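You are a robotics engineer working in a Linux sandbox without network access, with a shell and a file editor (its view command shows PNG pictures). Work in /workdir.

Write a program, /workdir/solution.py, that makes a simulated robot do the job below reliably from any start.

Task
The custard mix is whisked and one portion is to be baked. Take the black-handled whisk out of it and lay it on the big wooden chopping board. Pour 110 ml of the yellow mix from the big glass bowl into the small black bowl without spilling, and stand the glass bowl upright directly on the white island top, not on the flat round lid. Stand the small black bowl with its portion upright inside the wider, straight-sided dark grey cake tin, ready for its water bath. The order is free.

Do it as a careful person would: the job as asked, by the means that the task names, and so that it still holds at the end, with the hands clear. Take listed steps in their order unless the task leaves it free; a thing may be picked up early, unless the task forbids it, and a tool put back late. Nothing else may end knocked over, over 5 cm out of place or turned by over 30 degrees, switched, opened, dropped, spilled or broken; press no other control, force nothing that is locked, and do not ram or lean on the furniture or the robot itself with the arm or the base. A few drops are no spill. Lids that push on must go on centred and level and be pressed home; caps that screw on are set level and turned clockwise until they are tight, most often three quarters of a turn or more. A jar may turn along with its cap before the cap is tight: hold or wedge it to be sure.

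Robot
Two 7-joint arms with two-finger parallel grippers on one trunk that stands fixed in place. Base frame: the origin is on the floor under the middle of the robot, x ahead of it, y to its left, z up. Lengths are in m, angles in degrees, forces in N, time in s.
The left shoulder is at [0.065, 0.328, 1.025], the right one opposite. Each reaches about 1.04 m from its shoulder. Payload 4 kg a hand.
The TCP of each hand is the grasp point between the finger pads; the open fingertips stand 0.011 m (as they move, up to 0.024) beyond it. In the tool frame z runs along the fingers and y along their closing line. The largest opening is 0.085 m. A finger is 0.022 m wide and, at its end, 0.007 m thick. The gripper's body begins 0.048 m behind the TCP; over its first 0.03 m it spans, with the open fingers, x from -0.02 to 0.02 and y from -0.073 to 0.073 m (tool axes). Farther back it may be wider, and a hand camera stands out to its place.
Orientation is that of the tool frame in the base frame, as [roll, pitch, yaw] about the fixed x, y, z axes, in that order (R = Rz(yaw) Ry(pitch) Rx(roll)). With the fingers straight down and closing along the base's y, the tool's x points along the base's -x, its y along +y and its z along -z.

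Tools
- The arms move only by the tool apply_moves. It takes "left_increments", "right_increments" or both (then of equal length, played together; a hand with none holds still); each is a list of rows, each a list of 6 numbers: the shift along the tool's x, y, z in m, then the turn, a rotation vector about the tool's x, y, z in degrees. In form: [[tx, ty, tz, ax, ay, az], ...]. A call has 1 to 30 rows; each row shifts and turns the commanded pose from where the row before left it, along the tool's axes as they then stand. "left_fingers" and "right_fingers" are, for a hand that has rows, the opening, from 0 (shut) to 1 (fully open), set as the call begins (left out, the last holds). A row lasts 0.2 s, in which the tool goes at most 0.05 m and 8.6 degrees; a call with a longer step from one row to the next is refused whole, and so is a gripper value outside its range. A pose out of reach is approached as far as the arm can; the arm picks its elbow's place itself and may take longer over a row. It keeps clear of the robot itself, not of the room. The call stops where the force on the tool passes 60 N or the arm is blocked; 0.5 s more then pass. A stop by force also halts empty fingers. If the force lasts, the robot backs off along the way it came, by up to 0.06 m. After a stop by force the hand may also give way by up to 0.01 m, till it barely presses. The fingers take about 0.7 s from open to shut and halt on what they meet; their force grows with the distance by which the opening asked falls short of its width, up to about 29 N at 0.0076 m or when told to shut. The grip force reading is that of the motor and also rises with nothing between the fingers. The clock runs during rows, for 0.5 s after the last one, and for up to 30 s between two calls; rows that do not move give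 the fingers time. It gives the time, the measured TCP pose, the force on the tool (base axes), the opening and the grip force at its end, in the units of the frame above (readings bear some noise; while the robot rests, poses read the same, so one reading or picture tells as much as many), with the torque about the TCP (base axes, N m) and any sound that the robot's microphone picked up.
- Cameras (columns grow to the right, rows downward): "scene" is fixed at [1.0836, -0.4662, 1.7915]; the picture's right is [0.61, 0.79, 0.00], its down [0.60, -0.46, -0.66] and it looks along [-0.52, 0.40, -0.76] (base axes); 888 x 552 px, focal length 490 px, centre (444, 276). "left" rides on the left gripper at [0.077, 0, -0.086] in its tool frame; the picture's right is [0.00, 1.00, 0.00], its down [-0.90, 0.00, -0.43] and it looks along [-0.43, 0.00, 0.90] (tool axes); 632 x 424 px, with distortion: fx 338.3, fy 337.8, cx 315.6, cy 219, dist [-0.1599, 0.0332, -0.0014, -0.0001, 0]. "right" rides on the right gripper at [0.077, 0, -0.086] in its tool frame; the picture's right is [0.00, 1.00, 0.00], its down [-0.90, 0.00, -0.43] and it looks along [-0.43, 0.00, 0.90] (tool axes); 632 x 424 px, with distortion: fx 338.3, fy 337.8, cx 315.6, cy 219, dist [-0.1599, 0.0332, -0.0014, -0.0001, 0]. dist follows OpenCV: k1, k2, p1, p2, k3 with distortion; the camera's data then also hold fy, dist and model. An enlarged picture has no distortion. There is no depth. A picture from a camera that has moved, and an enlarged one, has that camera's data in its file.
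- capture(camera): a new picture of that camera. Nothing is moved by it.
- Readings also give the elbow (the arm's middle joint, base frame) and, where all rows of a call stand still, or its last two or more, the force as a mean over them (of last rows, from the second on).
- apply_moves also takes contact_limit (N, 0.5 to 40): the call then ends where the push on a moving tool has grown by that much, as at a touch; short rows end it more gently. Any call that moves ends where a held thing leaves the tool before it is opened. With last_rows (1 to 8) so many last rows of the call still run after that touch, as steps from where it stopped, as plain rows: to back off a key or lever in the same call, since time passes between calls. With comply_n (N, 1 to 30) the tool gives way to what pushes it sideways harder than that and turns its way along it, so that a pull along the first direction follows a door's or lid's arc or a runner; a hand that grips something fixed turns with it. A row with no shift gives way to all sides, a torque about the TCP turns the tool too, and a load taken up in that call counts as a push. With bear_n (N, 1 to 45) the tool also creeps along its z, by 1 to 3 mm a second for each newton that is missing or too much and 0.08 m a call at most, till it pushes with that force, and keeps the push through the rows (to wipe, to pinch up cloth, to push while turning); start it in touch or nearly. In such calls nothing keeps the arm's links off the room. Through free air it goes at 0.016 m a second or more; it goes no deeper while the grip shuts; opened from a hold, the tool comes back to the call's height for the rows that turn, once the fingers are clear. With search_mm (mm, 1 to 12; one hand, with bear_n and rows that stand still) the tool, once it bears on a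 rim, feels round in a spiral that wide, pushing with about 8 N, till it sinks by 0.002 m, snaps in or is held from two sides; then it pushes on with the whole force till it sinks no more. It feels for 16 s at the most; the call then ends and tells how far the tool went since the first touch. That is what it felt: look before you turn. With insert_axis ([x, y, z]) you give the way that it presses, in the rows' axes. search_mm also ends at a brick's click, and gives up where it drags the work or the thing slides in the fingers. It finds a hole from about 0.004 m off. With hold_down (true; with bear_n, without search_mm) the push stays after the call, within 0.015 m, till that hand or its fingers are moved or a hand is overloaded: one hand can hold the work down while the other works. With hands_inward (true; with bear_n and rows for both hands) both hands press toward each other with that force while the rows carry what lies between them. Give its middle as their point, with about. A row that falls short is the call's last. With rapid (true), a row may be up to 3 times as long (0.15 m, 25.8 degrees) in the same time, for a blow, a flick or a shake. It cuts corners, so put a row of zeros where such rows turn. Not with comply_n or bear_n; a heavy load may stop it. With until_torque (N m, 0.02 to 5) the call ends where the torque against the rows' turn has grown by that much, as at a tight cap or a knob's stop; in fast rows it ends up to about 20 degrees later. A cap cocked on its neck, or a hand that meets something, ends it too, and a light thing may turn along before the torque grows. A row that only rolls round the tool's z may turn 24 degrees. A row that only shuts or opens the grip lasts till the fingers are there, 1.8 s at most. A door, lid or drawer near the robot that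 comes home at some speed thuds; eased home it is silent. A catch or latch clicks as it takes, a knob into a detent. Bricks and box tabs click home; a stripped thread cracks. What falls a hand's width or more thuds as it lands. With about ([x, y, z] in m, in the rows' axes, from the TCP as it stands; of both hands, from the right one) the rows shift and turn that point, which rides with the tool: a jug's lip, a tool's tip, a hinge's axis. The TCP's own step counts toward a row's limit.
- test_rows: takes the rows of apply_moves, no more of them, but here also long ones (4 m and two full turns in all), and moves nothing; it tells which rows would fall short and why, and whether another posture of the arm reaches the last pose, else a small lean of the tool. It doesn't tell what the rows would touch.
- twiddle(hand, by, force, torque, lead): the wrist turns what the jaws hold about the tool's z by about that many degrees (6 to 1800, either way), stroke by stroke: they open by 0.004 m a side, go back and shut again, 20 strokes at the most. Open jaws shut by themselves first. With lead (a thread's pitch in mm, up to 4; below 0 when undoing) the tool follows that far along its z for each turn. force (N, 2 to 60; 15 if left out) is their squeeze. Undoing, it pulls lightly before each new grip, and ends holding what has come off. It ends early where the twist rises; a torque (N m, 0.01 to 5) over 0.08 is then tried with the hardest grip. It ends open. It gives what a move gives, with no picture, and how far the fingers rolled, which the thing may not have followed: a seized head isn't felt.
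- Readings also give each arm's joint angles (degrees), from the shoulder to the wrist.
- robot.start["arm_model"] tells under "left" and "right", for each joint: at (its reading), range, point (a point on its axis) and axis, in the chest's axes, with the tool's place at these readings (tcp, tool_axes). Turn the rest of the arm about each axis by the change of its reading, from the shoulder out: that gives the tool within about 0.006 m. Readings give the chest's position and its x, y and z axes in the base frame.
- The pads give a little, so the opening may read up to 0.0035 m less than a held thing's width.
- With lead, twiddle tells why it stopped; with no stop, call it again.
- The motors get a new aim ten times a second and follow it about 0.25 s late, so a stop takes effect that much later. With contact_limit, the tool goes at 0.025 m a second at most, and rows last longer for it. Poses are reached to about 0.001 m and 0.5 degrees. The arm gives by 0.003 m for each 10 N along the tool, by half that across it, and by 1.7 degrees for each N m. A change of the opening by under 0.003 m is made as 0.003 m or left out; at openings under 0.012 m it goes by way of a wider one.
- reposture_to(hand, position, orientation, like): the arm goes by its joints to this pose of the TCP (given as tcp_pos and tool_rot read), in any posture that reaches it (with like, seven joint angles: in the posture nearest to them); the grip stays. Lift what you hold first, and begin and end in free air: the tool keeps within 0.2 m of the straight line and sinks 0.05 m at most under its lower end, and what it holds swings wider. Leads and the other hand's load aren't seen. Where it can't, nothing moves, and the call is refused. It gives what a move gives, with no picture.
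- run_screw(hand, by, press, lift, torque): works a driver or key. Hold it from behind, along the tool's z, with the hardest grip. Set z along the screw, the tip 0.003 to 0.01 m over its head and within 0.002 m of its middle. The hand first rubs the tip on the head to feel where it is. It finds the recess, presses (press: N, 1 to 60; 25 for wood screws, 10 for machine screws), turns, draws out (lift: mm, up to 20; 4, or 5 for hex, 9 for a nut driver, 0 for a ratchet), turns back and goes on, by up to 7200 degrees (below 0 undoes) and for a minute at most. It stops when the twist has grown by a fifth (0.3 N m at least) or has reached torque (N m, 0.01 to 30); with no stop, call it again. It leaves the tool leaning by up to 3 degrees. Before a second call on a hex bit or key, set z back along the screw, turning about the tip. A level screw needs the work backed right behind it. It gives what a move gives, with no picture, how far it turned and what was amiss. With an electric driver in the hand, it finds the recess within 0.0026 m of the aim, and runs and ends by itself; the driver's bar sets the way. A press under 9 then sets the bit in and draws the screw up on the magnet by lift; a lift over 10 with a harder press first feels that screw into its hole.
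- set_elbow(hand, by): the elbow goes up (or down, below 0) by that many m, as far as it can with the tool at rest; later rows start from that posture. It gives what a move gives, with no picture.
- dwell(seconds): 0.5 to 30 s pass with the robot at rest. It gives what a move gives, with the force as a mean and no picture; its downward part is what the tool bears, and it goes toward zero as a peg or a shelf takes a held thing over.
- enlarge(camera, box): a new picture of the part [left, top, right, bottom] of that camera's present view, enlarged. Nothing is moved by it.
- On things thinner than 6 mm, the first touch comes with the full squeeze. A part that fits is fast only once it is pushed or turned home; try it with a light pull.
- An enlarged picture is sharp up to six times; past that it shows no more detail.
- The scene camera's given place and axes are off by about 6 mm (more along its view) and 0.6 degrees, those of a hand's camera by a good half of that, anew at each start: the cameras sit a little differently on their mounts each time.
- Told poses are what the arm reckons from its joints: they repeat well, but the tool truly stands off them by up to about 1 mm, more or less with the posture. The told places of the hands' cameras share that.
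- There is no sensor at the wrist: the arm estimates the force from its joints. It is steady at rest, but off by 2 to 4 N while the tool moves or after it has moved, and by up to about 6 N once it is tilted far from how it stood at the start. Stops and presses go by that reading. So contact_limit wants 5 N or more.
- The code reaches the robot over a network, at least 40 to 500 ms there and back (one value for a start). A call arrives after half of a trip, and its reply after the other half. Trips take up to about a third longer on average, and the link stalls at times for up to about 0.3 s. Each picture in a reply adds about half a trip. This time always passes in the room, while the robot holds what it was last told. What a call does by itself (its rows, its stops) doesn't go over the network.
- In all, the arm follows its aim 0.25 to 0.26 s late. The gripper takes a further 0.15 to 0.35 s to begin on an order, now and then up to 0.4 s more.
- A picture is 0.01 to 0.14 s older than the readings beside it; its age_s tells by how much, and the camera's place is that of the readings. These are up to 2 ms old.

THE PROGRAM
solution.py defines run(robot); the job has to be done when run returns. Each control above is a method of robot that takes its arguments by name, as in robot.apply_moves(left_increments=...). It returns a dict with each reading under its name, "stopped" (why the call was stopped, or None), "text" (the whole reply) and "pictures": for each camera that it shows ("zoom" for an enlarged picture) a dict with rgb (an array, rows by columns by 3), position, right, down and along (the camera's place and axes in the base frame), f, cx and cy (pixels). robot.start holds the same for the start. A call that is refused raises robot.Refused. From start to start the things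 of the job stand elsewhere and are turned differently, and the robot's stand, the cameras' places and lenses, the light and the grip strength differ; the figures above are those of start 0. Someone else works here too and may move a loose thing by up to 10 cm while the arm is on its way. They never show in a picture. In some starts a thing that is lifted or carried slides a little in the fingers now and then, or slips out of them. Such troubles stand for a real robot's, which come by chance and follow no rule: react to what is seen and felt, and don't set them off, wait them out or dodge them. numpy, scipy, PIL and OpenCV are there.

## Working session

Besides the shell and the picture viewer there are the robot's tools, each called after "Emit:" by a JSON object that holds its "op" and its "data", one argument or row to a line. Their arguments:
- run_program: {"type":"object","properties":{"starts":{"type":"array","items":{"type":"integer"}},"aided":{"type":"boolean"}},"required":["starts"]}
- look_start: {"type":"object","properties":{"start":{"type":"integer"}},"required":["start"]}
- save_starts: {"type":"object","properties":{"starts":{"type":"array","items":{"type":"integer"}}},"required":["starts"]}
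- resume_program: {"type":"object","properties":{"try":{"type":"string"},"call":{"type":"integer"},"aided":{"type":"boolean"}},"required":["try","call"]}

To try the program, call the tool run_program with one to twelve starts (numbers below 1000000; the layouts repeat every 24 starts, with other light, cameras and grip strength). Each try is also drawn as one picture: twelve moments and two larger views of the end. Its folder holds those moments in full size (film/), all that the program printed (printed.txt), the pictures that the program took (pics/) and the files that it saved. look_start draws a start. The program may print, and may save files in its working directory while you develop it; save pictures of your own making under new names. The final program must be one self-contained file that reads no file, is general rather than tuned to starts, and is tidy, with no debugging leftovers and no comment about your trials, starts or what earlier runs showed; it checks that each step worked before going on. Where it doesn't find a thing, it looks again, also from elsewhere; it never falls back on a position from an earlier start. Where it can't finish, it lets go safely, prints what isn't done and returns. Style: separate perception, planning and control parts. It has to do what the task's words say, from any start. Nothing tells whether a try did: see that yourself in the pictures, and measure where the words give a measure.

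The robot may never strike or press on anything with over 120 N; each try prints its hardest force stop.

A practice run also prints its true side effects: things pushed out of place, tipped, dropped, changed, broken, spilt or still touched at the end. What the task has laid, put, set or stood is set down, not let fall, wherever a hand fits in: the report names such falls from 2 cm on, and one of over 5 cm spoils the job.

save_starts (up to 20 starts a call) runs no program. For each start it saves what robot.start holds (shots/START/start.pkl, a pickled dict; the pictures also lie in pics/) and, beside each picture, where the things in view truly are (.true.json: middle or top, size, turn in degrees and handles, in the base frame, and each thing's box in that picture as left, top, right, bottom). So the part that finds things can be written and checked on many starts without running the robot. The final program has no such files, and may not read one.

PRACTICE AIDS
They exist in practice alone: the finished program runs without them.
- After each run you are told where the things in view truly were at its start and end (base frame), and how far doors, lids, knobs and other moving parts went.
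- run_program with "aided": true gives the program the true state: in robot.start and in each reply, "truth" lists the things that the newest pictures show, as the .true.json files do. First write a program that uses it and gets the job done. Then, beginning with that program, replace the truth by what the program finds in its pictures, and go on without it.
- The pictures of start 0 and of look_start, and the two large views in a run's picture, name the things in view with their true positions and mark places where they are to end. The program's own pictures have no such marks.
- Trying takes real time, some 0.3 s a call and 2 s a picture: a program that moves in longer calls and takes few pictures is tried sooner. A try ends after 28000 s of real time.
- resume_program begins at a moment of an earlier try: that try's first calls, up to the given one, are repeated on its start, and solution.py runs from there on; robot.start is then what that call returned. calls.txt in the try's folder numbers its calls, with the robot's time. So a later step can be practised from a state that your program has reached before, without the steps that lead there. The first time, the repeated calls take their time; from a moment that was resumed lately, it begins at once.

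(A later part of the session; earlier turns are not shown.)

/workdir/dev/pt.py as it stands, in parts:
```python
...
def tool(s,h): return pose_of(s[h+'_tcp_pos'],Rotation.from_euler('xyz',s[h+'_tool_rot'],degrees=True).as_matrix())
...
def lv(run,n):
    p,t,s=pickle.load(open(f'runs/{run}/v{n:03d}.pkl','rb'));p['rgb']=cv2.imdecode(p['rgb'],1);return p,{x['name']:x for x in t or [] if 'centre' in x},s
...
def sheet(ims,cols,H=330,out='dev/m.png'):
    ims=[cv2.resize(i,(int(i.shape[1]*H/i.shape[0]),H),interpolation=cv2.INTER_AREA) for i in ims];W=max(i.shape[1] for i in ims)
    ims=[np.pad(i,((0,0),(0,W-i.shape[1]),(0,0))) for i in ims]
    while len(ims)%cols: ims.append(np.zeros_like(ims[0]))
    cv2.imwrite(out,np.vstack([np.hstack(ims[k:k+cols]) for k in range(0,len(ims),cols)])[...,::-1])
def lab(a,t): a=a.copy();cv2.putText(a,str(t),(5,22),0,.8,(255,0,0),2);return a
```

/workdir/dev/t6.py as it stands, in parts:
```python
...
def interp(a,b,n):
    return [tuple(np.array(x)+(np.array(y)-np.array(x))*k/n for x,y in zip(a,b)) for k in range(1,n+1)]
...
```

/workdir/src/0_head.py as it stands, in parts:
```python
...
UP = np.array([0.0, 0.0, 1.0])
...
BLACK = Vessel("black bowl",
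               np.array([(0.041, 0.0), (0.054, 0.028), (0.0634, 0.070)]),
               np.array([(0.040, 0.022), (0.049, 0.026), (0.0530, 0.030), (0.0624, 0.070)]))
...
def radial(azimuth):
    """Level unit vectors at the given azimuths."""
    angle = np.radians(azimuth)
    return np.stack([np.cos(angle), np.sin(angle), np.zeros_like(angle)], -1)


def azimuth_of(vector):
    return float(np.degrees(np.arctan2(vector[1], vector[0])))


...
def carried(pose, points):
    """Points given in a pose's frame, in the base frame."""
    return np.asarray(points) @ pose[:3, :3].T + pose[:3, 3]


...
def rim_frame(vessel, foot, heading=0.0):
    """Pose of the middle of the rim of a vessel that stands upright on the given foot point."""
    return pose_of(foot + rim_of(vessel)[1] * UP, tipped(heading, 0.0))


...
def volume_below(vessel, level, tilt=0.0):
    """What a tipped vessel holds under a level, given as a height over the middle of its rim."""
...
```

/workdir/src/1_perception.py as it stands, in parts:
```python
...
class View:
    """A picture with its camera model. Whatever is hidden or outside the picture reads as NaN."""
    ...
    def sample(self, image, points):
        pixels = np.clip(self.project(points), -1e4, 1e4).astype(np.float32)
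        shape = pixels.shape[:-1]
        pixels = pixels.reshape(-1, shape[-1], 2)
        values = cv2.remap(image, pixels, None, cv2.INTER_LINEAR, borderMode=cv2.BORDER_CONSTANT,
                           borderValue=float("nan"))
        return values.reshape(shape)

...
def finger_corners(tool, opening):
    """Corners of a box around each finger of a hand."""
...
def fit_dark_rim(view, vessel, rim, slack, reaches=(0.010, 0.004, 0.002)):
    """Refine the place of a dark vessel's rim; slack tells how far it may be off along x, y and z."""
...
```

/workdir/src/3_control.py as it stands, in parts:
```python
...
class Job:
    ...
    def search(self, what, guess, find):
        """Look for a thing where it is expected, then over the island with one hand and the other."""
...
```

```bash
cd /workdir; cat dev/pt.py dev/wrap.py dev/build.sh dev/pourlog.sh dev/sh2.py dev/resume.py dev/x1.py; cat dev/psim.py
```

```text
import pickle,json,time,sys,glob
exec(open('src/0_head.py').read());exec(open('src/1_perception.py').read())
np.set_printoptions(suppress=True,precision=1,linewidth=170)
def tool(s,h): return pose_of(s[h+'_tcp_pos'],Rotation.from_euler('xyz',s[h+'_tool_rot'],degrees=True).as_matrix())
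def hv(p,s,h): return View(p,finger_corners(tool(s,h),s[h+'_grip_width']))
def err(a,b): return 'none' if a is None else str(((np.array(a)[:2]-np.array(b)[:2])*1e3).round().astype(int))
def lv(run,n):
    p,t,s=pickle.load(open(f'runs/{run}/v{n:03d}.pkl','rb'));p['rgb']=cv2.imdecode(p['rgb'],1);return p,{x['name']:x for x in t or [] if 'centre' in x},s
def draw(a,v,pts,col=(255,0,0)):
    for u in v.project(pts):
        if abs(u).max()<5000: cv2.circle(a,(int(round(u[0]*8)),int(round(u[1]*8))),8,col,-1,cv2.LINE_AA,3)
def sheet(ims,cols,H=330,out='dev/m.png'):
    ims=[cv2.resize(i,(int(i.shape[1]*H/i.shape[0]),H),interpolation=cv2.INTER_AREA) for i in ims];W=max(i.shape[1] for i in ims)
    ims=[np.pad(i,((0,0),(0,W-i.shape[1]),(0,0))) for i in ims]
    while len(ims)%cols: ims.append(np.zeros_like(ims[0]))
    cv2.imwrite(out,np.vstack([np.hstack(ims[k:k+cols]) for k in range(0,len(ims),cols)])[...,::-1])
def lab(a,t): a=a.copy();cv2.putText(a,str(t),(5,22),0,.8,(255,0,0),2);return a

# ---------------- dev wrapper ----------------
import pickle as _pk, time as _tm, traceback as _tb
np.set_printoptions(suppress=True, precision=3, linewidth=200)
_S = {'n': 0, 'truth': {}, 'meta': {}}
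def _f(x):
    if isinstance(x, np.ndarray):
        if x.shape == (4, 4): return 'P%s r%s' % (x[:3, 3].round(4), turn_vector(x[:3, :3]).round(1))
        return str(x.round(4)) if x.size < 10 else 'arr'
    if isinstance(x, (tuple, list)): return '(' + ', '.join(_f(v) for v in x) + ')'
    if isinstance(x, float): return '%.3f' % x
    return str(x)[:80]
class _Proxy:
    def __init__(s, r): s.r = r; s.start = r.start; s.Refused = r.Refused; s.note(r.start)
    def note(s, r):
        for t in r.get('truth') or []:
            key = t['name'] + ('' if 'centre' in t else '_top'); v = (t.get('centre', t.get('top')), t.get('tilt'), t.get('handles'))
            if _S['truth'].get(key) != v and t['name'] in ('whisk', 'glass mixing bowl', 'black bowl', 'cake tin', 'chopping board', 'bowl lid'): print('      TRUTH', key, *[a for a in v if a is not None])
            _S['truth'][key] = v
    def __getattr__(s, name):
        def call(**k):
            r = getattr(s.r, name)(**k); _S['n'] += 1
            ex = [l for l in r['text'].split('\n') if l and not l.startswith(('left_', 'right_', 'time_s', 'chest', 'left joints', 'right joints'))]
            if name in ('capture', 'enlarge'):
                p = list(r['pictures'].values())[0]
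                print('%3d        %s %s %s' % (_S['n'], name, k['camera'], k.get('box', '')), (list(r), r['text']) if _S['n'] < 8 else '')
                _pk.dump(({**p, 'rgb': cv2.imencode('.png', p['rgb'])[1] if _KEEP else None}, r.get('truth'), _S['state']), open('v%03d.pkl' % _S['n'], 'wb'))
            else:
                _S['state'] = r
                hs = [h for h in HANDS if h + '_increments' in k or k.get('hand') == h]
                print('%3d %6.1f %s' % (_S['n'], r['time_s'], name[:6]), *['%s n%d %s F%s w%.4f J%s' % (h[0], len(k.get(h + '_increments', [])), r[h + '_tcp_pos'], [round(v) for v in r[h + '_contact_force']], r[h + '_grip_width'], [round(v) for v in r[h + '_joint angles']]) for h in hs], ex or '', ('STOP ' + r['stopped']) if r['stopped'] else '')
            s.note(r); return r
        return call
def _log(name, owner=None):
    g = globals(); fn = getattr(owner, name) if owner else g[name]
    def w(*a, **k):
        t = _tm.process_time(); out = fn(*a, **k)
        print('      %s%s -> %s [%.2fs]' % (name, ' ' + a[1].name if len(a) > 1 and isinstance(a[1], Vessel) else '', _f(out), _tm.process_time() - t)); return out
    if owner: setattr(owner, name, w)
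    else: g[name] = w
for _n in ('spot_dark_vessel', 'fit_dark_rim', 'spot_custard', 'fit_glass_rim', 'black_bowl_under_lip', 'custard_in_glass', 'custard_in_black_bowl', 'find_board', 'find_whisk', 'handle_is_at', 'lies_on', 'pouring_heading', 'glass_heading', 'portion_in_tin'): _log(_n)
_log('sink', Hold); _log('estimate', Flow); _log('wanted_tilt', Flow)
_KEEP = True
_prun = Pour.run
def _pr(self):
    try: _prun(self)
    finally: print('RESULT poured %.1f fill %s heading %s tilt %.1f trip %.2f looks %d' % (self.poured, self.fill, self.heading, self.tilt, self.body.trip, self.looks))
Pour.run = _pr
_tinit = Trouble.__init__
def _ti(self, *a): print('RESULT trouble at call', _S['n'], *a); _tinit(self, *a)
Trouble.__init__ = _ti
_run = run
def run(robot):
    if _DRY:
        def dry(self):
            global brimming_tilt
            old = brimming_tilt; brimming_tilt = lambda v: old(v) - 4
            try: self.line_up()
            finally: brimming_tilt = old
            flow = Flow(self.fill, 0, self.body.time, self.tilt); self.sight(flow); self.sight(flow); self.poured = 110
        Pour.run = dry
        g = globals(); g['portion_in_tin'] = lambda *a: True
    import contextlib
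    with open('log.txt', 'w', buffering=1) as fh, contextlib.redirect_stdout(fh):
        try: _run(_Proxy(robot))
        except Exception: print(_tb.format_exc())
    print(''.join([l for l in open('log.txt') if l.startswith(('Stopped', 'Not done', 'Traceback', 'RESULT')) or 'Error' in l]))
#!/bin/bash
# build.sh final | wet | dry
cd /workdir
cat src/0_head.py src/1_perception.py src/2_planning.py src/3_control.py > solution.py
if [ "$1" != final ]; then echo "_DRY = $([ "$1" = dry ] && echo True || echo False)" >> solution.py; cat dev/wrap.py >> solution.py; [ -n "$2" ] && cat "$2" >> solution.py; fi
python3 -c "import solution" && wc -l solution.py; rm -rf __pycache__
#!/bin/bash
awk '/pouring_heading/{n=NR} {a[NR]=$0} /RESULT poured/{for(i=n-3;i<=NR;i++) print a[i]}' runs/$1/log.txt | grep -v "fit_dark_rim\|capture\|enlarge" | sed 's/J\[[^]]*\]//g; s/custard_in_black_bowl/LEVEL/; s/mixing bowl//' | cut -c1-150
exec(open('dev/pt.py').read())
sheet([lab(lv(a.split(':')[0],int(a.split(':')[1]))[0]['rgb'],a[4:]) for a in sys.argv[3:]],int(sys.argv[1]),int(sys.argv[2]))
_ARM = {'left': {'at': [45.94, -3.41, 18.44, 78.02, 1.1, 105.19, 152.8], 'range': [[-175.0, 175.0], [-126.0, 126.0], [-175.0, 175.0], [2.0, 145.0], [-175.0, 175.0], [-117.0, 117.0], [-175.0, 175.0]], 'point': [[0.06, 0.33, -0.1284], [0.0639, 0.3337, 0.0], [0.0598, 0.3472, 0.21], [0.0481, 0.3505, 0.4201], [0.224, 0.2528, 0.4749], [0.3148, 0.2058, 0.5027], [0.3147, 0.2056, 0.3353]], 'axis': [[0.0, 0.0, -1.0], [0.7187, 0.6954, 0.0], [-0.0413, 0.0427, 0.9982], [0.4623, 0.8865, -0.0188], [0.8579, -0.4418, 0.2624], [0.4579, 0.889, -0.0003], [0.0003, -0.0005, -1.0]], 'slides': [False, False, False, False, False, False, False], 'tcp': [0.3148, 0.2055, 0.1932], 'tool_axes': [[-1.0, 0.0009, -0.0003], [0.0009, 1.0,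 -0.0005], [0.0003, -0.0005, -1.0]]}, 'right': {'at': [25.88, 23.57, -36.54, 48.14, 14.81, 111.75, 125.54], 'range': [[-175.0, 175.0], [-126.0, 126.0], [-175.0, 175.0], [2.0, 145.0], [-175.0, 175.0], [-117.0, 117.0], [-175.0, 175.0]], 'point': [[0.06, -0.33, -0.1284], [0.0623, -0.3348, 0.0], [0.1408, -0.3039, 0.1928], [0.2111, -0.264, 0.3872], [0.3183, -0.1036, 0.4663], [0.3754, -0.0236, 0.5058], [0.3753, -0.0231, 0.3383]], 'axis': [[0.0, 0.0, 1.0], [-0.4365, 0.8997, 0.0], [-0.3598, -0.1745, -0.9166], [-0.8417, 0.4847, 0.2381], [-0.54, -0.7548, -0.3724], [-0.8135, 0.5815, 0.0009], [-0.0005, -0.0022, 1.0]], 'slides': [False, False, False, False, False, False, False], 'tcp': [0.3754, -0.0228, 0.1963], 'tool_axes': [[-1.0, 0.0004, -0.0005], [0.0004, 1.0, 0.0022], [0.0005, 0.0022, -1.0]]}}

def resumed(fn):
    def run(robot):
        import contextlib
        st = dict(robot.dwell(seconds=0.5)); st.setdefault('arm_model', _ARM); st['pictures'] = {c: robot.capture(camera=c)['pictures'][c] for c in ('scene', 'left', 'right')}
        with open('log.txt', 'w', buffering=1) as fh, contextlib.redirect_stdout(fh):
            p = _Proxy(robot); p.start = st; _S['state'] = st
            try: fn(p)
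            except Exception: print(_tb.format_exc())
    return run
_ARM = {'left': {'at': [45.94, -3.41, 18.44, 78.02, 1.1, 105.19, 152.8], 'range': [[-175.0, 175.0], [-126.0, 126.0], [-175.0, 175.0], [2.0, 145.0], [-175.0, 175.0], [-117.0, 117.0], [-175.0, 175.0]], 'point': [[0.06, 0.33, -0.1284], [0.0639, 0.3337, 0.0], [0.0598, 0.3472, 0.21], [0.0481, 0.3505, 0.4201], [0.224, 0.2528, 0.4749], [0.3148, 0.2058, 0.5027], [0.3147, 0.2056, 0.3353]], 'axis': [[0.0, 0.0, -1.0], [0.7187, 0.6954, 0.0], [-0.0413, 0.0427, 0.9982], [0.4623, 0.8865, -0.0188], [0.8579, -0.4418, 0.2624], [0.4579, 0.889, -0.0003], [0.0003, -0.0005, -1.0]], 'slides': [False, False, False, False, False, False, False], 'tcp': [0.3148, 0.2055, 0.1932], 'tool_axes': [[-1.0, 0.0009, -0.0003], [0.0009, 1.0, -0.0005], [0.0003, -0.0005, -1.0]]}, 'right': {'at': [25.88, 23.57, -36.54, 48.14, 14.81, 111.75, 125.54], 'range': [[-175.0, 175.0], [-126.0, 126.0], [-175.0, 175.0], [2.0, 145.0], [-175.0, 175.0], [-117.0, 117.0], [-175.0, 175.0]], 'point': [[0.06, -0.33, -0.1284], [0.0623, -0.3348, 0.0], [0.1408, -0.3039, 0.1928], [0.2111, -0.264, 0.3872], [0.3183, -0.1036, 0.4663], [0.3754, -0.0236, 0.5058], [0.3753, -0.0231, 0.3383]], 'axis': [[0.0, 0.0, 1.0], [-0.4365, 0.8997, 0.0], [-0.3598, -0.1745, -0.9166], [-0.8417, 0.4847, 0.2381], [-0.54, -0.7548, -0.3724], [-0.8135, 0.5815, 0.0009], [-0.0005, -0.0022, 1.0]], 'slides': [False, False, False, False, False, False, False], 'tcp': [0.3754, -0.0228, 0.1963], 'tool_axes': [[-1.0, 0.0004, -0.0005], [0.0004, 1.0, 0.0022], [0.0005, 0.0022, -1.0]]}}

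def resumed(fn):
    def run(robot):
        import contextlib
        st = dict(robot.dwell(seconds=0.5)); st.setdefault('arm_model', _ARM); st['pictures'] = {c: robot.capture(camera=c)['pictures'][c] for c in ('scene', 'left', 'right')}
        with open('log.txt', 'w', buffering=1) as fh, contextlib.redirect_stdout(fh):
            p = _Proxy(robot); p.start = st; _S['state'] = st
            try: fn(p)
            except Exception: print(_tb.format_exc())
    return run
def exp(robot):
    job = Job(robot); body = job.body
    job.places[BLACK.name] = np.array([.353,.252,TOP])
    grips = {'left': rim_grip(BLACK, 90., 25.)}
    rim = job.pinch(BLACK, 0.5*body.arms['left'].bearing(job.places[BLACK.name]), grips)
    hold = Hold(body, BLACK, grips, rim)
    body.view('left')
    for k in range(14):
        r = hold.play([shifted(hold.rim, .008*UP)]); body.view('left'); body.view('scene', box=[470,150,620,260])
        print('   grip', body.state['left_grip_force'], body.state['left_moment'])
        if r: break
    body.wait(2.); body.view('left')
run = resumed(exp)
import sys,time
for f in('0_head','1_perception','2_planning','3_control'): exec(open(f'src/{f}.py').read())
class World:
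    def __init__(s,rng,fill,err,rate,expo,trip,lag):
        s.rng,s.fill,s.rate,s.expo,s.trip,s.lag=rng,fill+err,rate,expo,trip,lag
        s.t=0;s.gone=0;s.shown=0;s.hist=[(0,0)];s.tl=[(0,brimming_tilt(fill)-2)];s.state={'time_s':0};s.cpu=time.process_time();s.peak=0;s.flowing=0
    def adv(s,d):
        for _ in range(int(round(d/.02))):
            s.t+=.02;tilt=np.interp(s.t,*np.transpose(s.tl));E=max(0,s.fill-s.gone-np.interp(tilt,TILTS,CAPACITIES));q=s.rate*(E/50)**s.expo
            s.gone+=.02*q;s.peak=max(s.peak,q);s.flowing+=.02*(q>.05);s.shown+=(s.gone-s.shown)*.02/s.lag;s.hist.append((s.t,s.shown))
    @property
    def time(s): return s.t
    def wait(s,d): s.adv(d+s.trip)
class P(Pour):
    def __init__(s,w,fill): s.body=w;s.fill=fill;s.tilt=w.tl[0][1];s.poured=0;s.looks=0;s.bias=w.rng.normal(0,1.5,2)
    def line_up(s): pass
    def sight(s,flow):
        w=s.body;w.adv(w.trip/2);s.looks+=1;v=np.interp(w.t-.15-.07,*np.transpose(w.hist));taken=w.t-.07;w.adv(w.trip+.14)
        vol=None if v<w.rng.uniform(20,50) or w.rng.random()<.1 else v+s.bias[s.looks%2]+w.rng.normal(0,1.5+.2*max(0,50-v))
        x=Sighting(None,v>22,vol);flow.saw(taken,x)
        if V: print('%5.1f tilt %.1f true %5.1f seen %s'%(w.t,s.tilt,w.gone,vol and round(vol)),np.round(flow.estimate(w.t),1))
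        return x
    def tip(s,flow,tilt,rows):
        w=s.body;w.adv(w.trip/2);w.tl+=[(w.t+.25,s.tilt),(w.t+.25+.2*rows,tilt)];w.adv(.2*rows+.5);s.tilt=tilt;r=w.t-.25;flow.tipped(r-.2*rows,r,tilt);w.adv(w.trip/2)
V=len(sys.argv)>1
R=[]
for k in ([int(sys.argv[1])] if V else range(60)):
    rng=np.random.default_rng(k);a=(rng.uniform(400,700),rng.normal(0,50),10*np.exp(rng.normal(0,.25)),rng.uniform(1.3,2.0),rng.uniform(.05,.65),rng.uniform(.3,.8))
    w=World(rng,*a);p=P(w,a[0])
    try: p.run();m=''
    except Trouble as e: m=str(e)
    w.adv(2);R.append((w.gone,w.t,w.flowing))
    if abs(w.gone-110)>4 or m or V: print(k,np.round(a,2),'-> %.1f told %.1f t %.1f peak %.0f'%(w.gone,p.poured,w.t,w.peak),m)
print(np.mean(R,0),np.std(R,0))
```

```bash
cd /workdir; for s in 0 1 2 3; do echo "== $s"; dev/pourlog.sh 010_start$s; done 2>&1 | cut -c1-170 | head -220
```

```text
== 0
      fit_glass_rim -> (P[0.651 0.04  1.1  ] r[-0.2  2.   0. ], 0.614) [0.47s]
      custard_in_glass -> 435.636 [0.02s]
      pouring_heading -> 0.000 [0.02s]
 44  103.5 apply_ l n30 [0.3023, 0.372, 1.0944] F[1, 9, -11] w0.0065  r n30 [0.3014, 0.1578, 1.0974] F[-1, -9, -4] w0.0060   
      TRUTH glass  [0.313, 0.27, 1.047] 22
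      fit_glass_rim -> (P[0.33  0.265 1.088] r[ 4.2 22.5 -0.8], 0.722) [0.44s]
      custard_in_glass -> 477.108 [0.02s]
      black_bowl_under_lip -> [0.465 0.266 0.91 ] [0.07s]
 47  106.3 apply_ l n4 [0.3084, 0.3723, 1.0879] F[1, 10, -11] w0.0065  r n4 [0.3138, 0.1586, 1.106] F[-3, -9, -3] w0.0060   
      TRUTH glass  [0.32, 0.268, 1.047] 25
      fit_glass_rim -> (P[0.337 0.267 1.085] r[-0.4 23.3  0.1], 0.764) [0.40s]
      custard_in_glass -> 534.402 [0.02s]
      black_bowl_under_lip -> [0.464 0.266 0.91 ] [0.07s]
 50  109.1 apply_ l n3 [0.3123, 0.3719, 1.093] F[2, 11, -12] w0.0067  r n3 [0.3184, 0.1571, 1.1089] F[-3, -10, -3] w0.0053   
      TRUTH glass  [0.319, 0.266, 1.049] 30
      LEVEL -> ([0.467 0.267 0.91 ], False, None) [0.06s]
      estimate -> (0.000, 0.000, 534.402, 10.000) [0.00s]
      estimate -> (0.000, 0.000, 534.402, 10.000) [0.00s]
      wanted_tilt -> 29.789 [0.00s]
 52  111.1 apply_ l n4 [0.3144, 0.3711, 1.0944] F[1, 9, -11] w0.0067  r n4 [0.3208, 0.1563, 1.1098] F[-2, -9, -3] w0.0053   
      TRUTH glass  [0.319, 0.266, 1.05] 32
      TRUTH glass  [0.319, 0.265, 1.05] 32
      LEVEL -> ([0.469 0.262 0.91 ], False, None) [0.06s]
      estimate -> (0.000, 0.000, 534.402, 10.000) [0.00s]
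      estimate -> (0.000, 0.000, 534.402, 10.000) [0.00s]
      wanted_tilt -> 29.789 [0.00s]
 54  113.2 apply_ l n4 [0.3154, 0.3711, 1.095] F[-1, 11, -10] w0.0067  r n4 [0.3231, 0.1565, 1.111] F[0, -10, -4] w0.0053   
      TRUTH glass  [0.32, 0.266, 1.05] 34
      LEVEL -> ([0.467 0.267 0.91 ], False, None) [0.04s]
      estimate -> (17.867, 5.961, 534.402, 10.000) [0.00s]
      estimate -> (22.242, 4.891, 534.402, 10.000) [0.00s]
      wanted_tilt -> 30.425 [0.00s]
 56  114.8 apply_ l n2 [0.3164, 0.3715, 1.0953] F[-1, 10, -10] w0.0067  r n2 [0.3241, 0.1568, 1.1113] F[-1, -10, -3] w0.0053   
      TRUTH glass  [0.32, 0.266, 1.051] 34
      LEVEL -> ([0.469 0.262 0.91 ], True, 18.357) [0.06s]
      estimate -> (37.517, 7.419, 537.372, 10.000) [0.00s]
      estimate -> (42.929, 5.999, 537.372, 10.000) [0.00s]
      wanted_tilt -> 30.940 [0.00s]
 58  116.3 apply_ l n2 [0.3173, 0.3715, 1.0955] F[0, 10, -12] w0.0067  r n2 [0.3245, 0.1568, 1.111] F[-2, -10, -3] w0.0053   
      TRUTH glass  [0.32, 0.266, 1.051] 35
      LEVEL -> ([0.466 0.267 0.91 ], True, 51.012) [0.06s]
      estimate -> (66.667, 8.376, 552.261, 10.000) [0.00s]
      estimate -> (73.426, 6.540, 552.261, 10.000) [0.00s]
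      wanted_tilt -> 31.414 [0.00s]
 60  118.0 apply_ l n2 [0.3178, 0.3718, 1.096] F[0, 8, -10] w0.0072  r n2 [0.3256, 0.1569, 1.1114] F[-1, -10, -3] w0.0053   
      TRUTH glass  [0.32, 0.266, 1.051] 36
      LEVEL -> ([0.469 0.262 0.91 ], True, 78.674) [0.06s]
      estimate -> (95.459, 7.675, 562.926, 10.000) [0.00s]
      estimate -> (101.671, 6.034, 562.926, 10.000) [0.00s]
      wanted_tilt -> 31.336 [0.00s]
      LEVEL -> ([0.466 0.267 0.91 ], True, 88.526) [0.06s]
      estimate -> (104.073, 6.741, 568.069, 10.000) [0.00s]
      estimate -> (109.553, 5.353, 568.069, 10.000) [0.00s]
      wanted_tilt -> 31.179 [0.00s]
      LEVEL -> ([0.469 0.262 0.91 ], True, 92.263) [0.06s]
      estimate -> (107.175, 5.917, 567.971, 10.000) [0.00s]
      estimate -> (112.006, 4.743, 567.971, 10.000) [0.00s]
      wanted_tilt -> 31.182 [0.00s]
      LEVEL -> ([0.466 0.266 0.91 ], True, 96.758) [0.06s]
      estimate -> (109.990, 5.223, 567.971, 10.000) [0.00s]
 65  121.3 apply_ l n3 [0.3122, 0.3714, 1.0941] F[0, 11, -9] w0.0067  r n3 [0.3185, 0.1566, 1.1099] F[-2, -10, -3] w0.0053   
      TRUTH glass  [0.319, 0.266, 1.05] 31
 66  123.1 dwell  
      LEVEL -> ([0.469 0.262 0.91 ], True, 116.512) [0.05s]
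      LEVEL -> ([0.467 0.267 0.91 ], True, None) [0.06s]
RESULT poured 116.5 fill 534.4019736111393 heading 0.0 tilt 26.4 trip 0.26 looks 11
== 1
      fit_glass_rim -> (P[0.598 0.038 1.097] r[0.4 4.4 0. ], 0.676) [0.43s]
      custard_in_glass -> 428.373 [0.02s]
      pouring_heading -> 0.000 [0.01s]
 43  108.7 apply_ l n30 [0.2416, 0.3565, 1.0972] F[-1, 2, -8] w0.0073  r n30 [0.2417, 0.1477, 1.099] F[3, -5, -8] w0.0073   
      TRUTH glass  [0.258, 0.253, 1.056] 19
      fit_glass_rim -> (P[0.268 0.25  1.097] r[ 0.6 17.  -0.1], 0.714) [0.46s]
      custard_in_glass -> 527.493 [0.02s]
      black_bowl_under_lip -> [0.404 0.253 0.91 ] [0.07s]
 46  112.2 apply_ l n5 [0.2504, 0.3599, 1.0903] F[-2, 2, -7] w0.0073  r n5 [0.2517, 0.1511, 1.0939] F[0, -4, -6] w0.0073   
      TRUTH glass  [0.263, 0.256, 1.049] 25
      TRUTH glass  [0.262, 0.256, 1.048] 25
      fit_glass_rim -> (P[0.278 0.254 1.087] r[ 0.5 23.5 -0.1], 0.661) [0.37s]
      custard_in_glass -> 518.634 [0.02s]
      black_bowl_under_lip -> [0.404 0.253 0.91 ] [0.08s]
 49  115.2 apply_ l n3 [0.2528, 0.3589, 1.0919] F[-2, 2, -7] w0.0073  r n3 [0.2548, 0.1498, 1.0966] F[0, -4, -6] w0.0073   
      TRUTH glass  [0.263, 0.255, 1.05] 28
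      LEVEL -> ([0.408 0.256 0.91 ], False, None) [0.06s]
      estimate -> (0.000, 0.000, 518.634, 10.000) [0.00s]
      estimate -> (0.000, 0.000, 518.634, 10.000) [0.00s]
      wanted_tilt -> 30.237 [0.00s]
 51  117.6 apply_ l n4 [0.2544, 0.3591, 1.0927] F[-2, 2, -7] w0.0073  r n4 [0.2571, 0.1501, 1.0974] F[0, -3, -6] w0.0073   
      TRUTH glass  [0.263, 0.255, 1.051] 30
      LEVEL -> ([0.409 0.248 0.91 ], False, None) [0.05s]
      estimate -> (0.000, 0.000, 518.634, 10.000) [0.00s]
      estimate -> (0.000, 0.000, 518.634, 10.000) [0.00s]
      wanted_tilt -> 30.237 [0.00s]
 53  119.9 apply_ l n4 [0.2566, 0.3589, 1.0934] F[-2, 3, -7] w0.0073  r n4 [0.2586, 0.1498, 1.0978] F[0, -3, -6] w0.0073   
      TRUTH glass  [0.264, 0.255, 1.051] 32
      LEVEL -> ([0.407 0.256 0.91 ], False, None) [0.06s]
      estimate -> (20.530, 5.301, 518.634, 10.000) [0.00s]
      estimate -> (25.300, 4.186, 518.634, 10.000) [0.00s]
      wanted_tilt -> 30.972 [0.00s]
 55  121.7 apply_ l n2 [0.2568, 0.3588, 1.0938] F[-2, 2, -7] w0.0073  r n2 [0.2597, 0.1495, 1.0979] F[1, -3, -7] w0.0073   
      LEVEL -> ([0.409 0.248 0.91 ], False, None) [0.06s]
      estimate -> (40.821, 6.563, 518.634, 10.000) [0.00s]
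      estimate -> (46.683, 5.095, 518.634, 10.000) [0.00s]
      wanted_tilt -> 31.625 [0.00s]
 57  123.7 apply_ l n2 [0.2582, 0.3591, 1.0939] F[-2, 2, -7] w0.0073  r n2 [0.2608, 0.1499, 1.0984] F[0, -4, -7] w0.0073   
      TRUTH glass  [0.265, 0.255, 1.051] 33
      LEVEL -> ([0.407 0.256 0.91 ], False, None) [0.06s]
      estimate -> (44.233, 5.789, 497.634, 10.000) [0.00s]
      estimate -> (49.427, 4.540, 497.634, 10.000) [0.00s]
      wanted_tilt -> 32.372 [0.00s]
 59  125.6 apply_ l n2 [0.2594, 0.3592, 1.094] F[-2, 3, -8] w0.0073  r n2 [0.2615, 0.15, 1.0987] F[1, -3, -6] w0.0073   
      TRUTH glass  [0.265, 0.255, 1.052] 34
      LEVEL -> ([0.409 0.248 0.91 ], False, None) [0.06s]
      estimate -> (43.811, 5.830, 473.634, 10.000) [0.00s]
      estimate -> (49.041, 4.570, 473.634, 10.000) [0.00s]
      wanted_tilt -> 33.145 [0.00s]
 61  127.6 apply_ l n2 [0.2603, 0.3587, 1.0942] F[-2, 2, -7] w0.0073  r n2 [0.263, 0.1497, 1.0983] F[1, -4, -6] w0.0073   
      TRUTH glass  [0.266, 0.255, 1.051] 34
      TRUTH glass  [0.266, 0.255, 1.052] 34
      LEVEL -> ([0.407 0.256 0.91 ], True, 36.167) [0.06s]
      estimate -> (56.784, 6.284, 464.779, 10.000) [0.00s]
      estimate -> (62.769, 4.953, 465.382, 10.000) [0.00s]
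      wanted_tilt -> 33.900 [0.00s]
 63  129.5 apply_ l n2 [0.2611, 0.3592, 1.0952] F[-2, 3, -7] w0.0073  r n2 [0.2637, 0.1503, 1.0997] F[0, -4, -6] w0.0073   
      TRUTH glass  [0.266, 0.255, 1.053] 35
      TRUTH glass  [0.266, 0.255, 1.052] 35
      LEVEL -> ([0.409 0.248 0.91 ], True, 55.879) [0.06s]
      estimate -> (77.612, 6.641, 465.003, 10.000) [0.00s]
      estimate -> (83.540, 5.151, 465.003, 10.000) [0.00s]
      wanted_tilt -> 34.593 [0.00s]
 65  131.5 apply_ l n2 [0.262, 0.359, 1.0955] F[-3, 2, -6] w0.0073  r n2 [0.2642, 0.1498, 1.1001] F[1, -4, -6] w0.0073   
      TRUTH glass  [0.266, 0.255, 1.053] 36
      TRUTH glass  [0.267, 0.255, 1.053] 36
      LEVEL -> ([0.407 0.256 0.91 ], True, 93.083) [0.05s]
      estimate -> (106.611, 6.479, 474.219, 10.000) [0.00s]
      estimate -> (112.400, 5.036, 474.219, 10.000) [0.00s]
      wanted_tilt -> 34.257 [0.00s]
      LEVEL -> ([0.409 0.248 0.91 ], True, 95.824) [0.06s]
      estimate -> (115.945, 5.419, 479.349, 10.000) [0.00s]
 68  134.4 apply_ l n3 [0.2556, 0.3593, 1.094] F[-1, 3, -6] w0.0073  r n3 [0.2584, 0.15, 1.0984] F[1, -5, -5] w0.0073   
      TRUTH glass  [0.264, 0.255, 1.052] 31
 69  136.3 dwell  
      LEVEL -> ([0.407 0.255 0.91 ], True, None) [0.06s]
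      LEVEL -> ([0.409 0.248 0.91 ], True, 53.799) [0.06s]
      LEVEL -> ([0.407 0.255 0.91 ], True, None) [0.07s]
      estimate -> (53.799, 0.000, 420.867, 10.000) [0.01s]
      estimate -> (53.799, 0.000, 420.867, 10.000) [0.01s]
      wanted_tilt -> 35.203 [0.01s]
 73  139.8 apply_ l n4 [0.2576, 0.3595, 1.0942] F[-2, 3, -6] w0.0073  r n4 [0.2601, 0.1501, 1.0987] F[0, -4, -6] w0.0073   
      TRUTH glass  [0.264, 0.255, 1.052] 33
      TRUTH glass  [0.265, 0.255, 1.052] 33
      LEVEL -> ([0.409 0.248 0.91 ], True, 52.413) [0.06s]
      estimate -> (52.413, 0.000, 423.416, 8.000) [0.01s]
      estimate -> (52.413, 0.000, 423.416, 8.000) [0.01s]
      wanted_tilt -> 35.382 [0.01s]
 75  142.1 apply_ l n4 [0.2603, 0.3592, 1.0949] F[-2, 2, -8] w0.0073  r n4 [0.2631, 0.1501, 1.0989] F[1, -5, -6] w0.0073   
      TRUTH glass  [0.266, 0.255, 1.052] 35
      TRUTH glass  [0.266, 0.256, 1.052] 35
      LEVEL -> ([0.407 0.255 0.91 ], True, None) [0.05s]
      estimate -> (54.480, 0.789, 423.416, 8.000) [0.00s]
      estimate -> (53.670, 0.326, 417.044, 10.000) [0.00s]
      wanted_tilt -> 35.346 [0.00s]
 77  144.3 apply_ l n4 [0.2628, 0.3589, 1.0964] F[0, 2, -7] w0.0073  r n4 [0.266, 0.1495, 1.1003] F[0, -5, -6] w0.0073   
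      TRUTH glass  [0.267, 0.255, 1.053] 37
      LEVEL -> ([0.408 0.248 0.91 ], True, 123.430) [0.05s]
      estimate -> (140.684, 5.930, 491.732, 8.000) [0.01s]
 79  146.5 apply_ l n3 [0.2567, 0.3588, 1.0937] F[0, 3, -5] w0.0073  r n3 [0.2596, 0.1496, 1.0984] F[1, -4, -6] w0.0073   
      TRUTH glass  [0.264, 0.255, 1.051] 32
 80  148.4 dwell  
      TRUTH glass  [0.264, 0.255, 1.052] 32
      LEVEL -> ([0.407 0.255 0.91 ], True, 137.831) [0.05s]
      LEVEL -> ([0.409 0.248 0.91 ], True, 132.825) [0.06s]
RESULT poured 135.3 fill 518.6341388236411 heading 0.0 tilt 30.3 trip 0.39 looks 18
== 2
      fit_glass_rim -> (P[0.606 0.09  1.092] r[ 5.9  8.4 -0.1], 0.610) [0.46s]
      custard_in_glass -> 340.036 [0.02s]
      pouring_heading -> 0.000 [0.01s]
 43  102.4 apply_ l n30 [0.2838, 0.4226, 1.0918] F[0, 14, -15] w0.0068  r n30 [0.295, 0.2059, 1.1143] F[-1, -16, 0] w0.0061   
      TRUTH glass  [0.297, 0.319, 1.05] 19
      TRUTH glass  [0.298, 0.319, 1.05] 20
      TRUTH glass  [0.297, 0.319, 1.05] 20
      fit_glass_rim -> (P[0.318 0.314 1.09 ] r[ 1.2 20.3 -0.3], 0.777) [0.42s]
      custard_in_glass -> 456.747 [0.01s]
      black_bowl_under_lip -> [0.446 0.318 0.91 ] [0.08s]
 46  105.4 apply_ l n5 [0.2857, 0.4265, 1.0897] F[0, 14, -13] w0.0068  r n5 [0.301, 0.2104, 1.115] F[0, -16, 1] w0.0061   
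      TRUTH glass  [0.297, 0.323, 1.049] 25
      TRUTH glass  [0.297, 0.322, 1.049] 25
      fit_glass_rim -> (P[0.322 0.317 1.086] r[ 0.9 24.8 -0.2], 0.731) [0.41s]
      custard_in_glass -> 454.580 [0.02s]
      black_bowl_under_lip -> [0.445 0.319 0.91 ] [0.08s]
 49  108.2 apply_ l n4 [0.2865, 0.4276, 1.0923] F[-1, 14, -14] w0.0068  r n4 [0.3055, 0.2121, 1.1199] F[-1, -16, 1] w0.0061   
      TRUTH glass  [0.296, 0.323, 1.053] 28
      LEVEL -> ([0.451 0.32  0.91 ], False, None) [0.07s]
      estimate -> (0.000, 0.000, 454.580, 10.000) [0.00s]
      estimate -> (0.000, 0.000, 454.580, 10.000) [0.00s]
      wanted_tilt -> 32.165 [0.00s]
 51  110.2 apply_ l n4 [0.2885, 0.4276, 1.0927] F[0, 13, -14] w0.0068  r n4 [0.3082, 0.2119, 1.1204] F[-2, -14, 0] w0.0061   
      TRUTH glass  [0.297, 0.323, 1.053] 30
      LEVEL -> ([0.455 0.313 0.91 ], False, None) [0.06s]
      estimate -> (0.000, 0.000, 454.580, 10.000) [0.00s]
      estimate -> (0.000, 0.000, 454.580, 10.000) [0.00s]
      wanted_tilt -> 32.165 [0.00s]
 53  112.1 apply_ l n4 [0.2908, 0.4274, 1.0939] F[0, 13, -13] w0.0068  r n4 [0.3113, 0.2118, 1.1212] F[-1, -15, 0] w0.0061   
      TRUTH glass  [0.298, 0.323, 1.054] 32
      LEVEL -> ([0.451 0.32  0.91 ], False, None) [0.04s]
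      estimate -> (17.829, 5.970, 454.580, 10.000) [0.00s]
      estimate -> (22.212, 4.898, 454.580, 10.000) [0.00s]
      wanted_tilt -> 32.885 [0.00s]
 55  113.7 apply_ l n2 [0.2914, 0.4275, 1.0939] F[1, 13, -12] w0.0068  r n2 [0.3126, 0.2119, 1.1207] F[0, -16, -1] w0.0061   
      TRUTH glass  [0.298, 0.323, 1.054] 33
      LEVEL -> ([0.455 0.313 0.91 ], False, None) [0.06s]
      estimate -> (35.323, 7.201, 454.580, 10.000) [0.00s]
      estimate -> (40.580, 5.834, 454.580, 10.000) [0.00s]
      wanted_tilt -> 33.509 [0.00s]
 57  115.2 apply_ l n2 [0.2922, 0.4275, 1.0948] F[0, 13, -12] w0.0068  r n2 [0.3137, 0.2123, 1.1214] F[0, -15, -1] w0.0061   
      TRUTH glass  [0.298, 0.323, 1.055] 33
      TRUTH glass  [0.299, 0.323, 1.055] 33
      LEVEL -> ([0.451 0.32  0.91 ], False, None) [0.06s]
      estimate -> (42.914, 6.874, 442.580, 10.000) [0.00s]
```

```bash
cd /workdir; for s in 0 1 2 3 4 5 6 7; do echo "== $s"; grep -A3 "enlarge" runs/010_start$s/log.txt | awk '/enlarge/{printf "%s %s ", $1,$3} /custard_in_black/{print $0}' | sed 's/custard_in_black_bowl -> //; s/\[0.[0-9]*s\]//' | awk '{$1=$1};1' | sed 's/(\[[^]]*\],//' | tr '\n' ';'; echo; done; python3 dev/sh2.py 4 300 010_start0:67 010_start0:68 010_start1:70 010_start1:71 010_start1:81 010_start1:82 010_start6:67 010_start6:68
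```

```text
== 0
51 right  False, None);53 left  False, None);55 right  False, None);57 left  True, 18.357);59 right  True, 51.012);61 left  True, 78.674);62 right  True, 88.526);63 left  True, 92.263);64 right  True, 96.758);67 left  True, 116.512);68 right  True, None);
== 1
50 right  False, None);52 left  False, None);54 right  False, None);56 left  False, None);58 right  False, None);60 left  False, None);62 right  True, 36.167);64 left  True, 55.879);66 right  True, 93.083);67 left  True, 95.824);70 right  True, None);71 left  True, 53.799);72 right  True, None);74 left  True, 52.413);76 right  True, None);78 left  True, 123.430);81 right  True, 137.831);82 left  True, 132.825);
== 2
50 right  False, None);52 left  False, None);54 right  False, None);56 left  False, None);58 right  False, None);60 left  False, None);62 right  True, 14.177);64 left  True, 35.475);66 right  True, 60.799);68 left  True, 84.765);69 right  True, 96.216);72 left  True, 113.097);73 right  True, 116.868);
== 3
50 right  False, None);52 left  False, None);54 right  False, None);56 left  False, None);58 right  False, None);60 left  True, 2.508);62 right  True, 21.915);64 left  True, 50.378);66 right  True, 59.540);68 left  True, 79.585);69 right  True, 81.718);70 left  True, 82.898);71 right  True, 91.978);72 left  True, 91.987);73 right  True, 95.237);74 left  True, 95.401);75 right  True, 95.867);76 left  True, 97.085);77 right  True, 98.477);78 left  True, 95.073);80 right  True, 103.384);83 left  True, 116.272);84 right  False, None);
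== 4
50 right  False, None);52 left  False, None);54 right  False, None);56 left  False, None);58 right  False, None);60 left  False, None);62 right  False, None);64 left  True, 20.647);66 right  True, 44.286);68 left  True, 56.208);70 right  True, 72.719);71 left  True, 80.778);72 right  True, 88.423);73 left  True, 92.122);74 right  True, 96.735);75 left  True, 98.904);78 right  True, None);79 left  True, None);
== 5
50 right  False, None);52 left  False, None);54 right  False, None);56 left  False, None);58 right  False, None);60 left  True, 7.806);62 right  True, 35.278);64 left  True, 58.258);66 right  True, 80.216);67 left  True, 93.172);68 right  True, 96.016);71 left  True, 111.412);72 right  True, 111.571);
== 6
50 right  False, None);52 left  False, None);54 right  False, None);56 left  False, None);58 right  False, None);60 left  True, 32.646);62 right  False, None);64 left  True, 86.523);67 right  False, None);68 left  True, 100.092);69 right  False, None);71 left  True, 102.430);73 right  False, None);75 left  True, 121.542);78 right  False, None);79 left  True, 132.995);
== 7
83 right  False, None);85 left  False, None);87 right  False, None);89 left  False, None);91 right  False, None);93 left  False, None);95 right  False, None);97 left  True, 20.710);99 right  True, 51.171);101 left  True, 70.009);102 right  True, 77.970);103 left  True, 81.374);104 right  True, 86.911);105 left  True, 92.498);106 right  True, 95.538);107 left  True, 94.544);108 right  True, 105.689);111 left  True, None);112 right  True, None);
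```

View /workdir/dev/m.png

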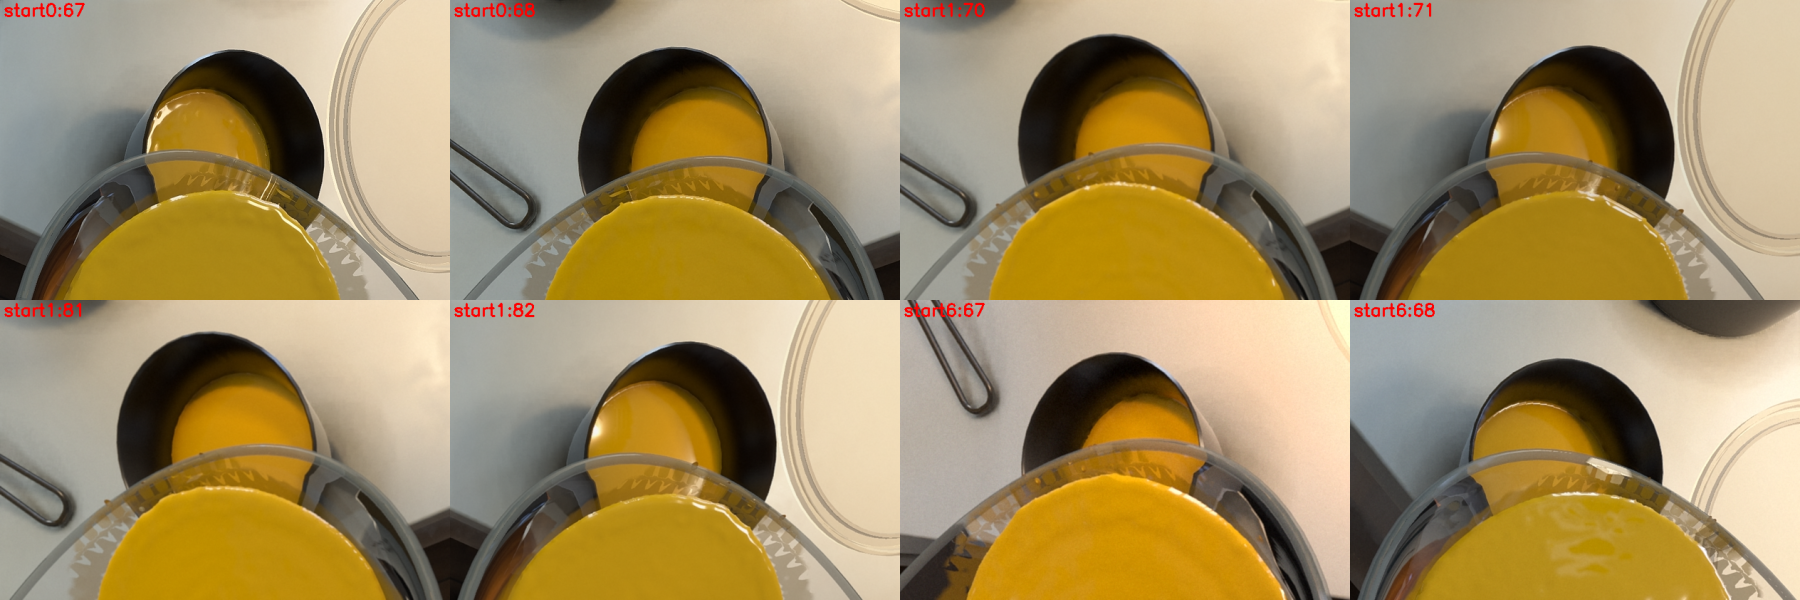

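```bash
cd /workdir; cat > dev/lvset.py <<'EOF'
exec(open('dev/pt.py').read())
import re
def level_set(runs):
    out=[]
    for run in runs:
        L=open(f'runs/{run}/log.txt').read().split('\n')
        for i,l in enumerate(L):
            m=re.match(r'\s*(\d+)\s+enlarge (left|right)',l)
            if m:
                for l2 in L[i:i+5]:
                    m2=re.search(r'custard_in_black_bowl -> \(\[(.*?)\], (\w+), (.*?)\)',l2)
                    if m2: out.append((run,int(m[1]),m[2],np.array(m2[1].split(),float),m2[3]));break
    return out
def load(run,n,hand,foot):
    p,t,s=lv(run,n)
    v=View(p,finger_corners(tool(s,hand),s[hand+'_grip_width']))
    # glass hull from truth
    g=t.get('glass mixing bowl')
    return v,t,s
EOF
cat > dev/t22.py <<'EOF'
exec(open('dev/lvset.py').read())
S=level_set([f'010_start{k}' for k in range(8)])
want=[a.split(':') for a in sys.argv[1:]]
ims=[]
for run,n,hand,foot,old in S:
    if [run[-1],str(n)] not in want: continue
    v,t,s=load(run,n,hand,foot)
    rim,ag=fit_dark_rim(v,BLACK,rim_frame(BLACK,foot),(.02,.02,.01))
    az=azimuth_of(rim[:3,3]-v.origin)+np.arange(-110,110,.5)
    hs=np.arange(.070,.018,-.0002);r=np.interp(hs,BLACK.inside[:,1],BLACK.inside[:,0])
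    P=carried(rim,r[:,None,None]*radial(az)[None]+(hs-.07)[:,None,None]*UP)
    im=np.stack([v.sample(np.ascontiguousarray(v.rgb[...,c]),P) for c in range(3)],-1)
    im=(255*(np.nan_to_num(im)/255)**.6).astype(np.uint8)
    for vol in (50,110):
        h=[hh for hh in hs if volume_below(BLACK,hh-.07)<vol][0];y=int((.07-h)/.0002);im[y,:15]=(255,0,0);im[y,-15:]=(255,0,0)
    ims.append(lab(im,f'{run[-1]}:{n} {hand[0]} {old[:5]}'))
sheet(ims,4,260)
EOF
python3 dev/t22.py 0:63 0:64 0:67 0:68 1:66 1:67 1:70 1:71 1:81 1:82 6:67 6:68 4:78 4:79 7:111 7:112
```

```text
(no output)
```

View /workdir/dev/m.png

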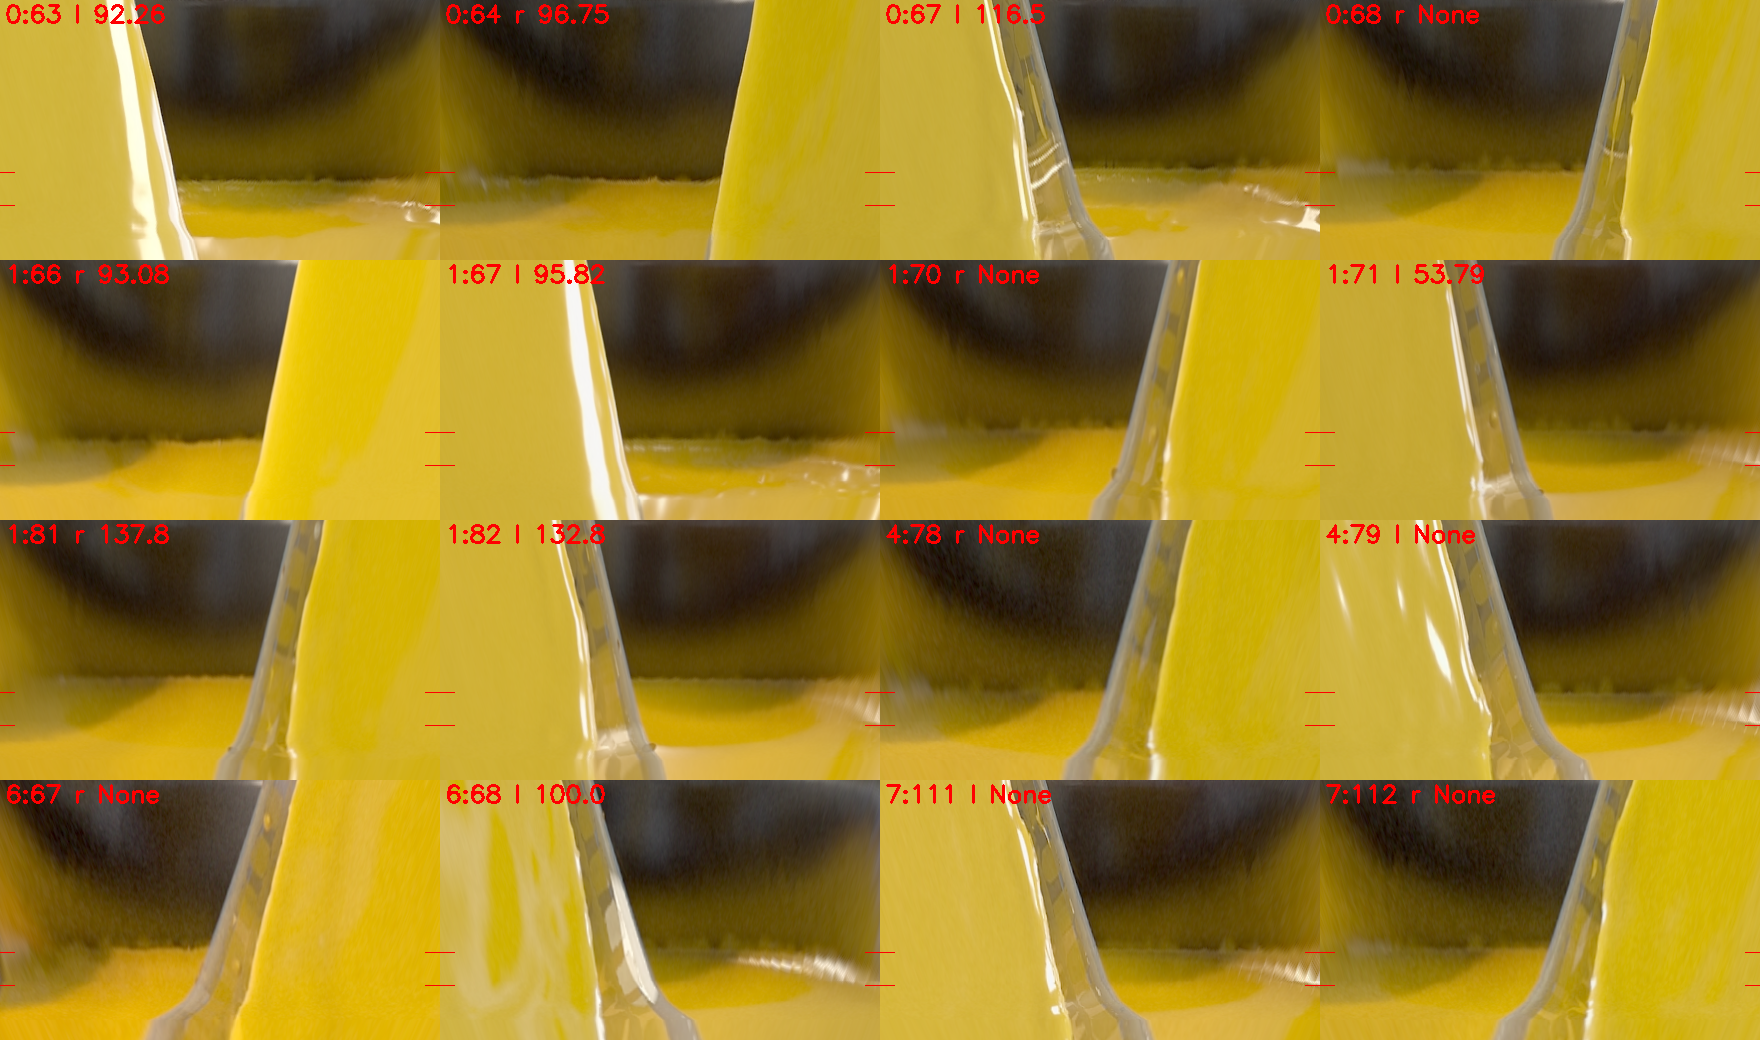

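```bash
cd /workdir; python3 dev/t22.py 0:53 0:55 0:57 0:59 1:58 1:60 1:62 1:64 3:58 3:60 3:62 3:64 3:77 3:78 3:80 3:83 6:58 6:60 6:62 6:64
```

```text
(no output)
```

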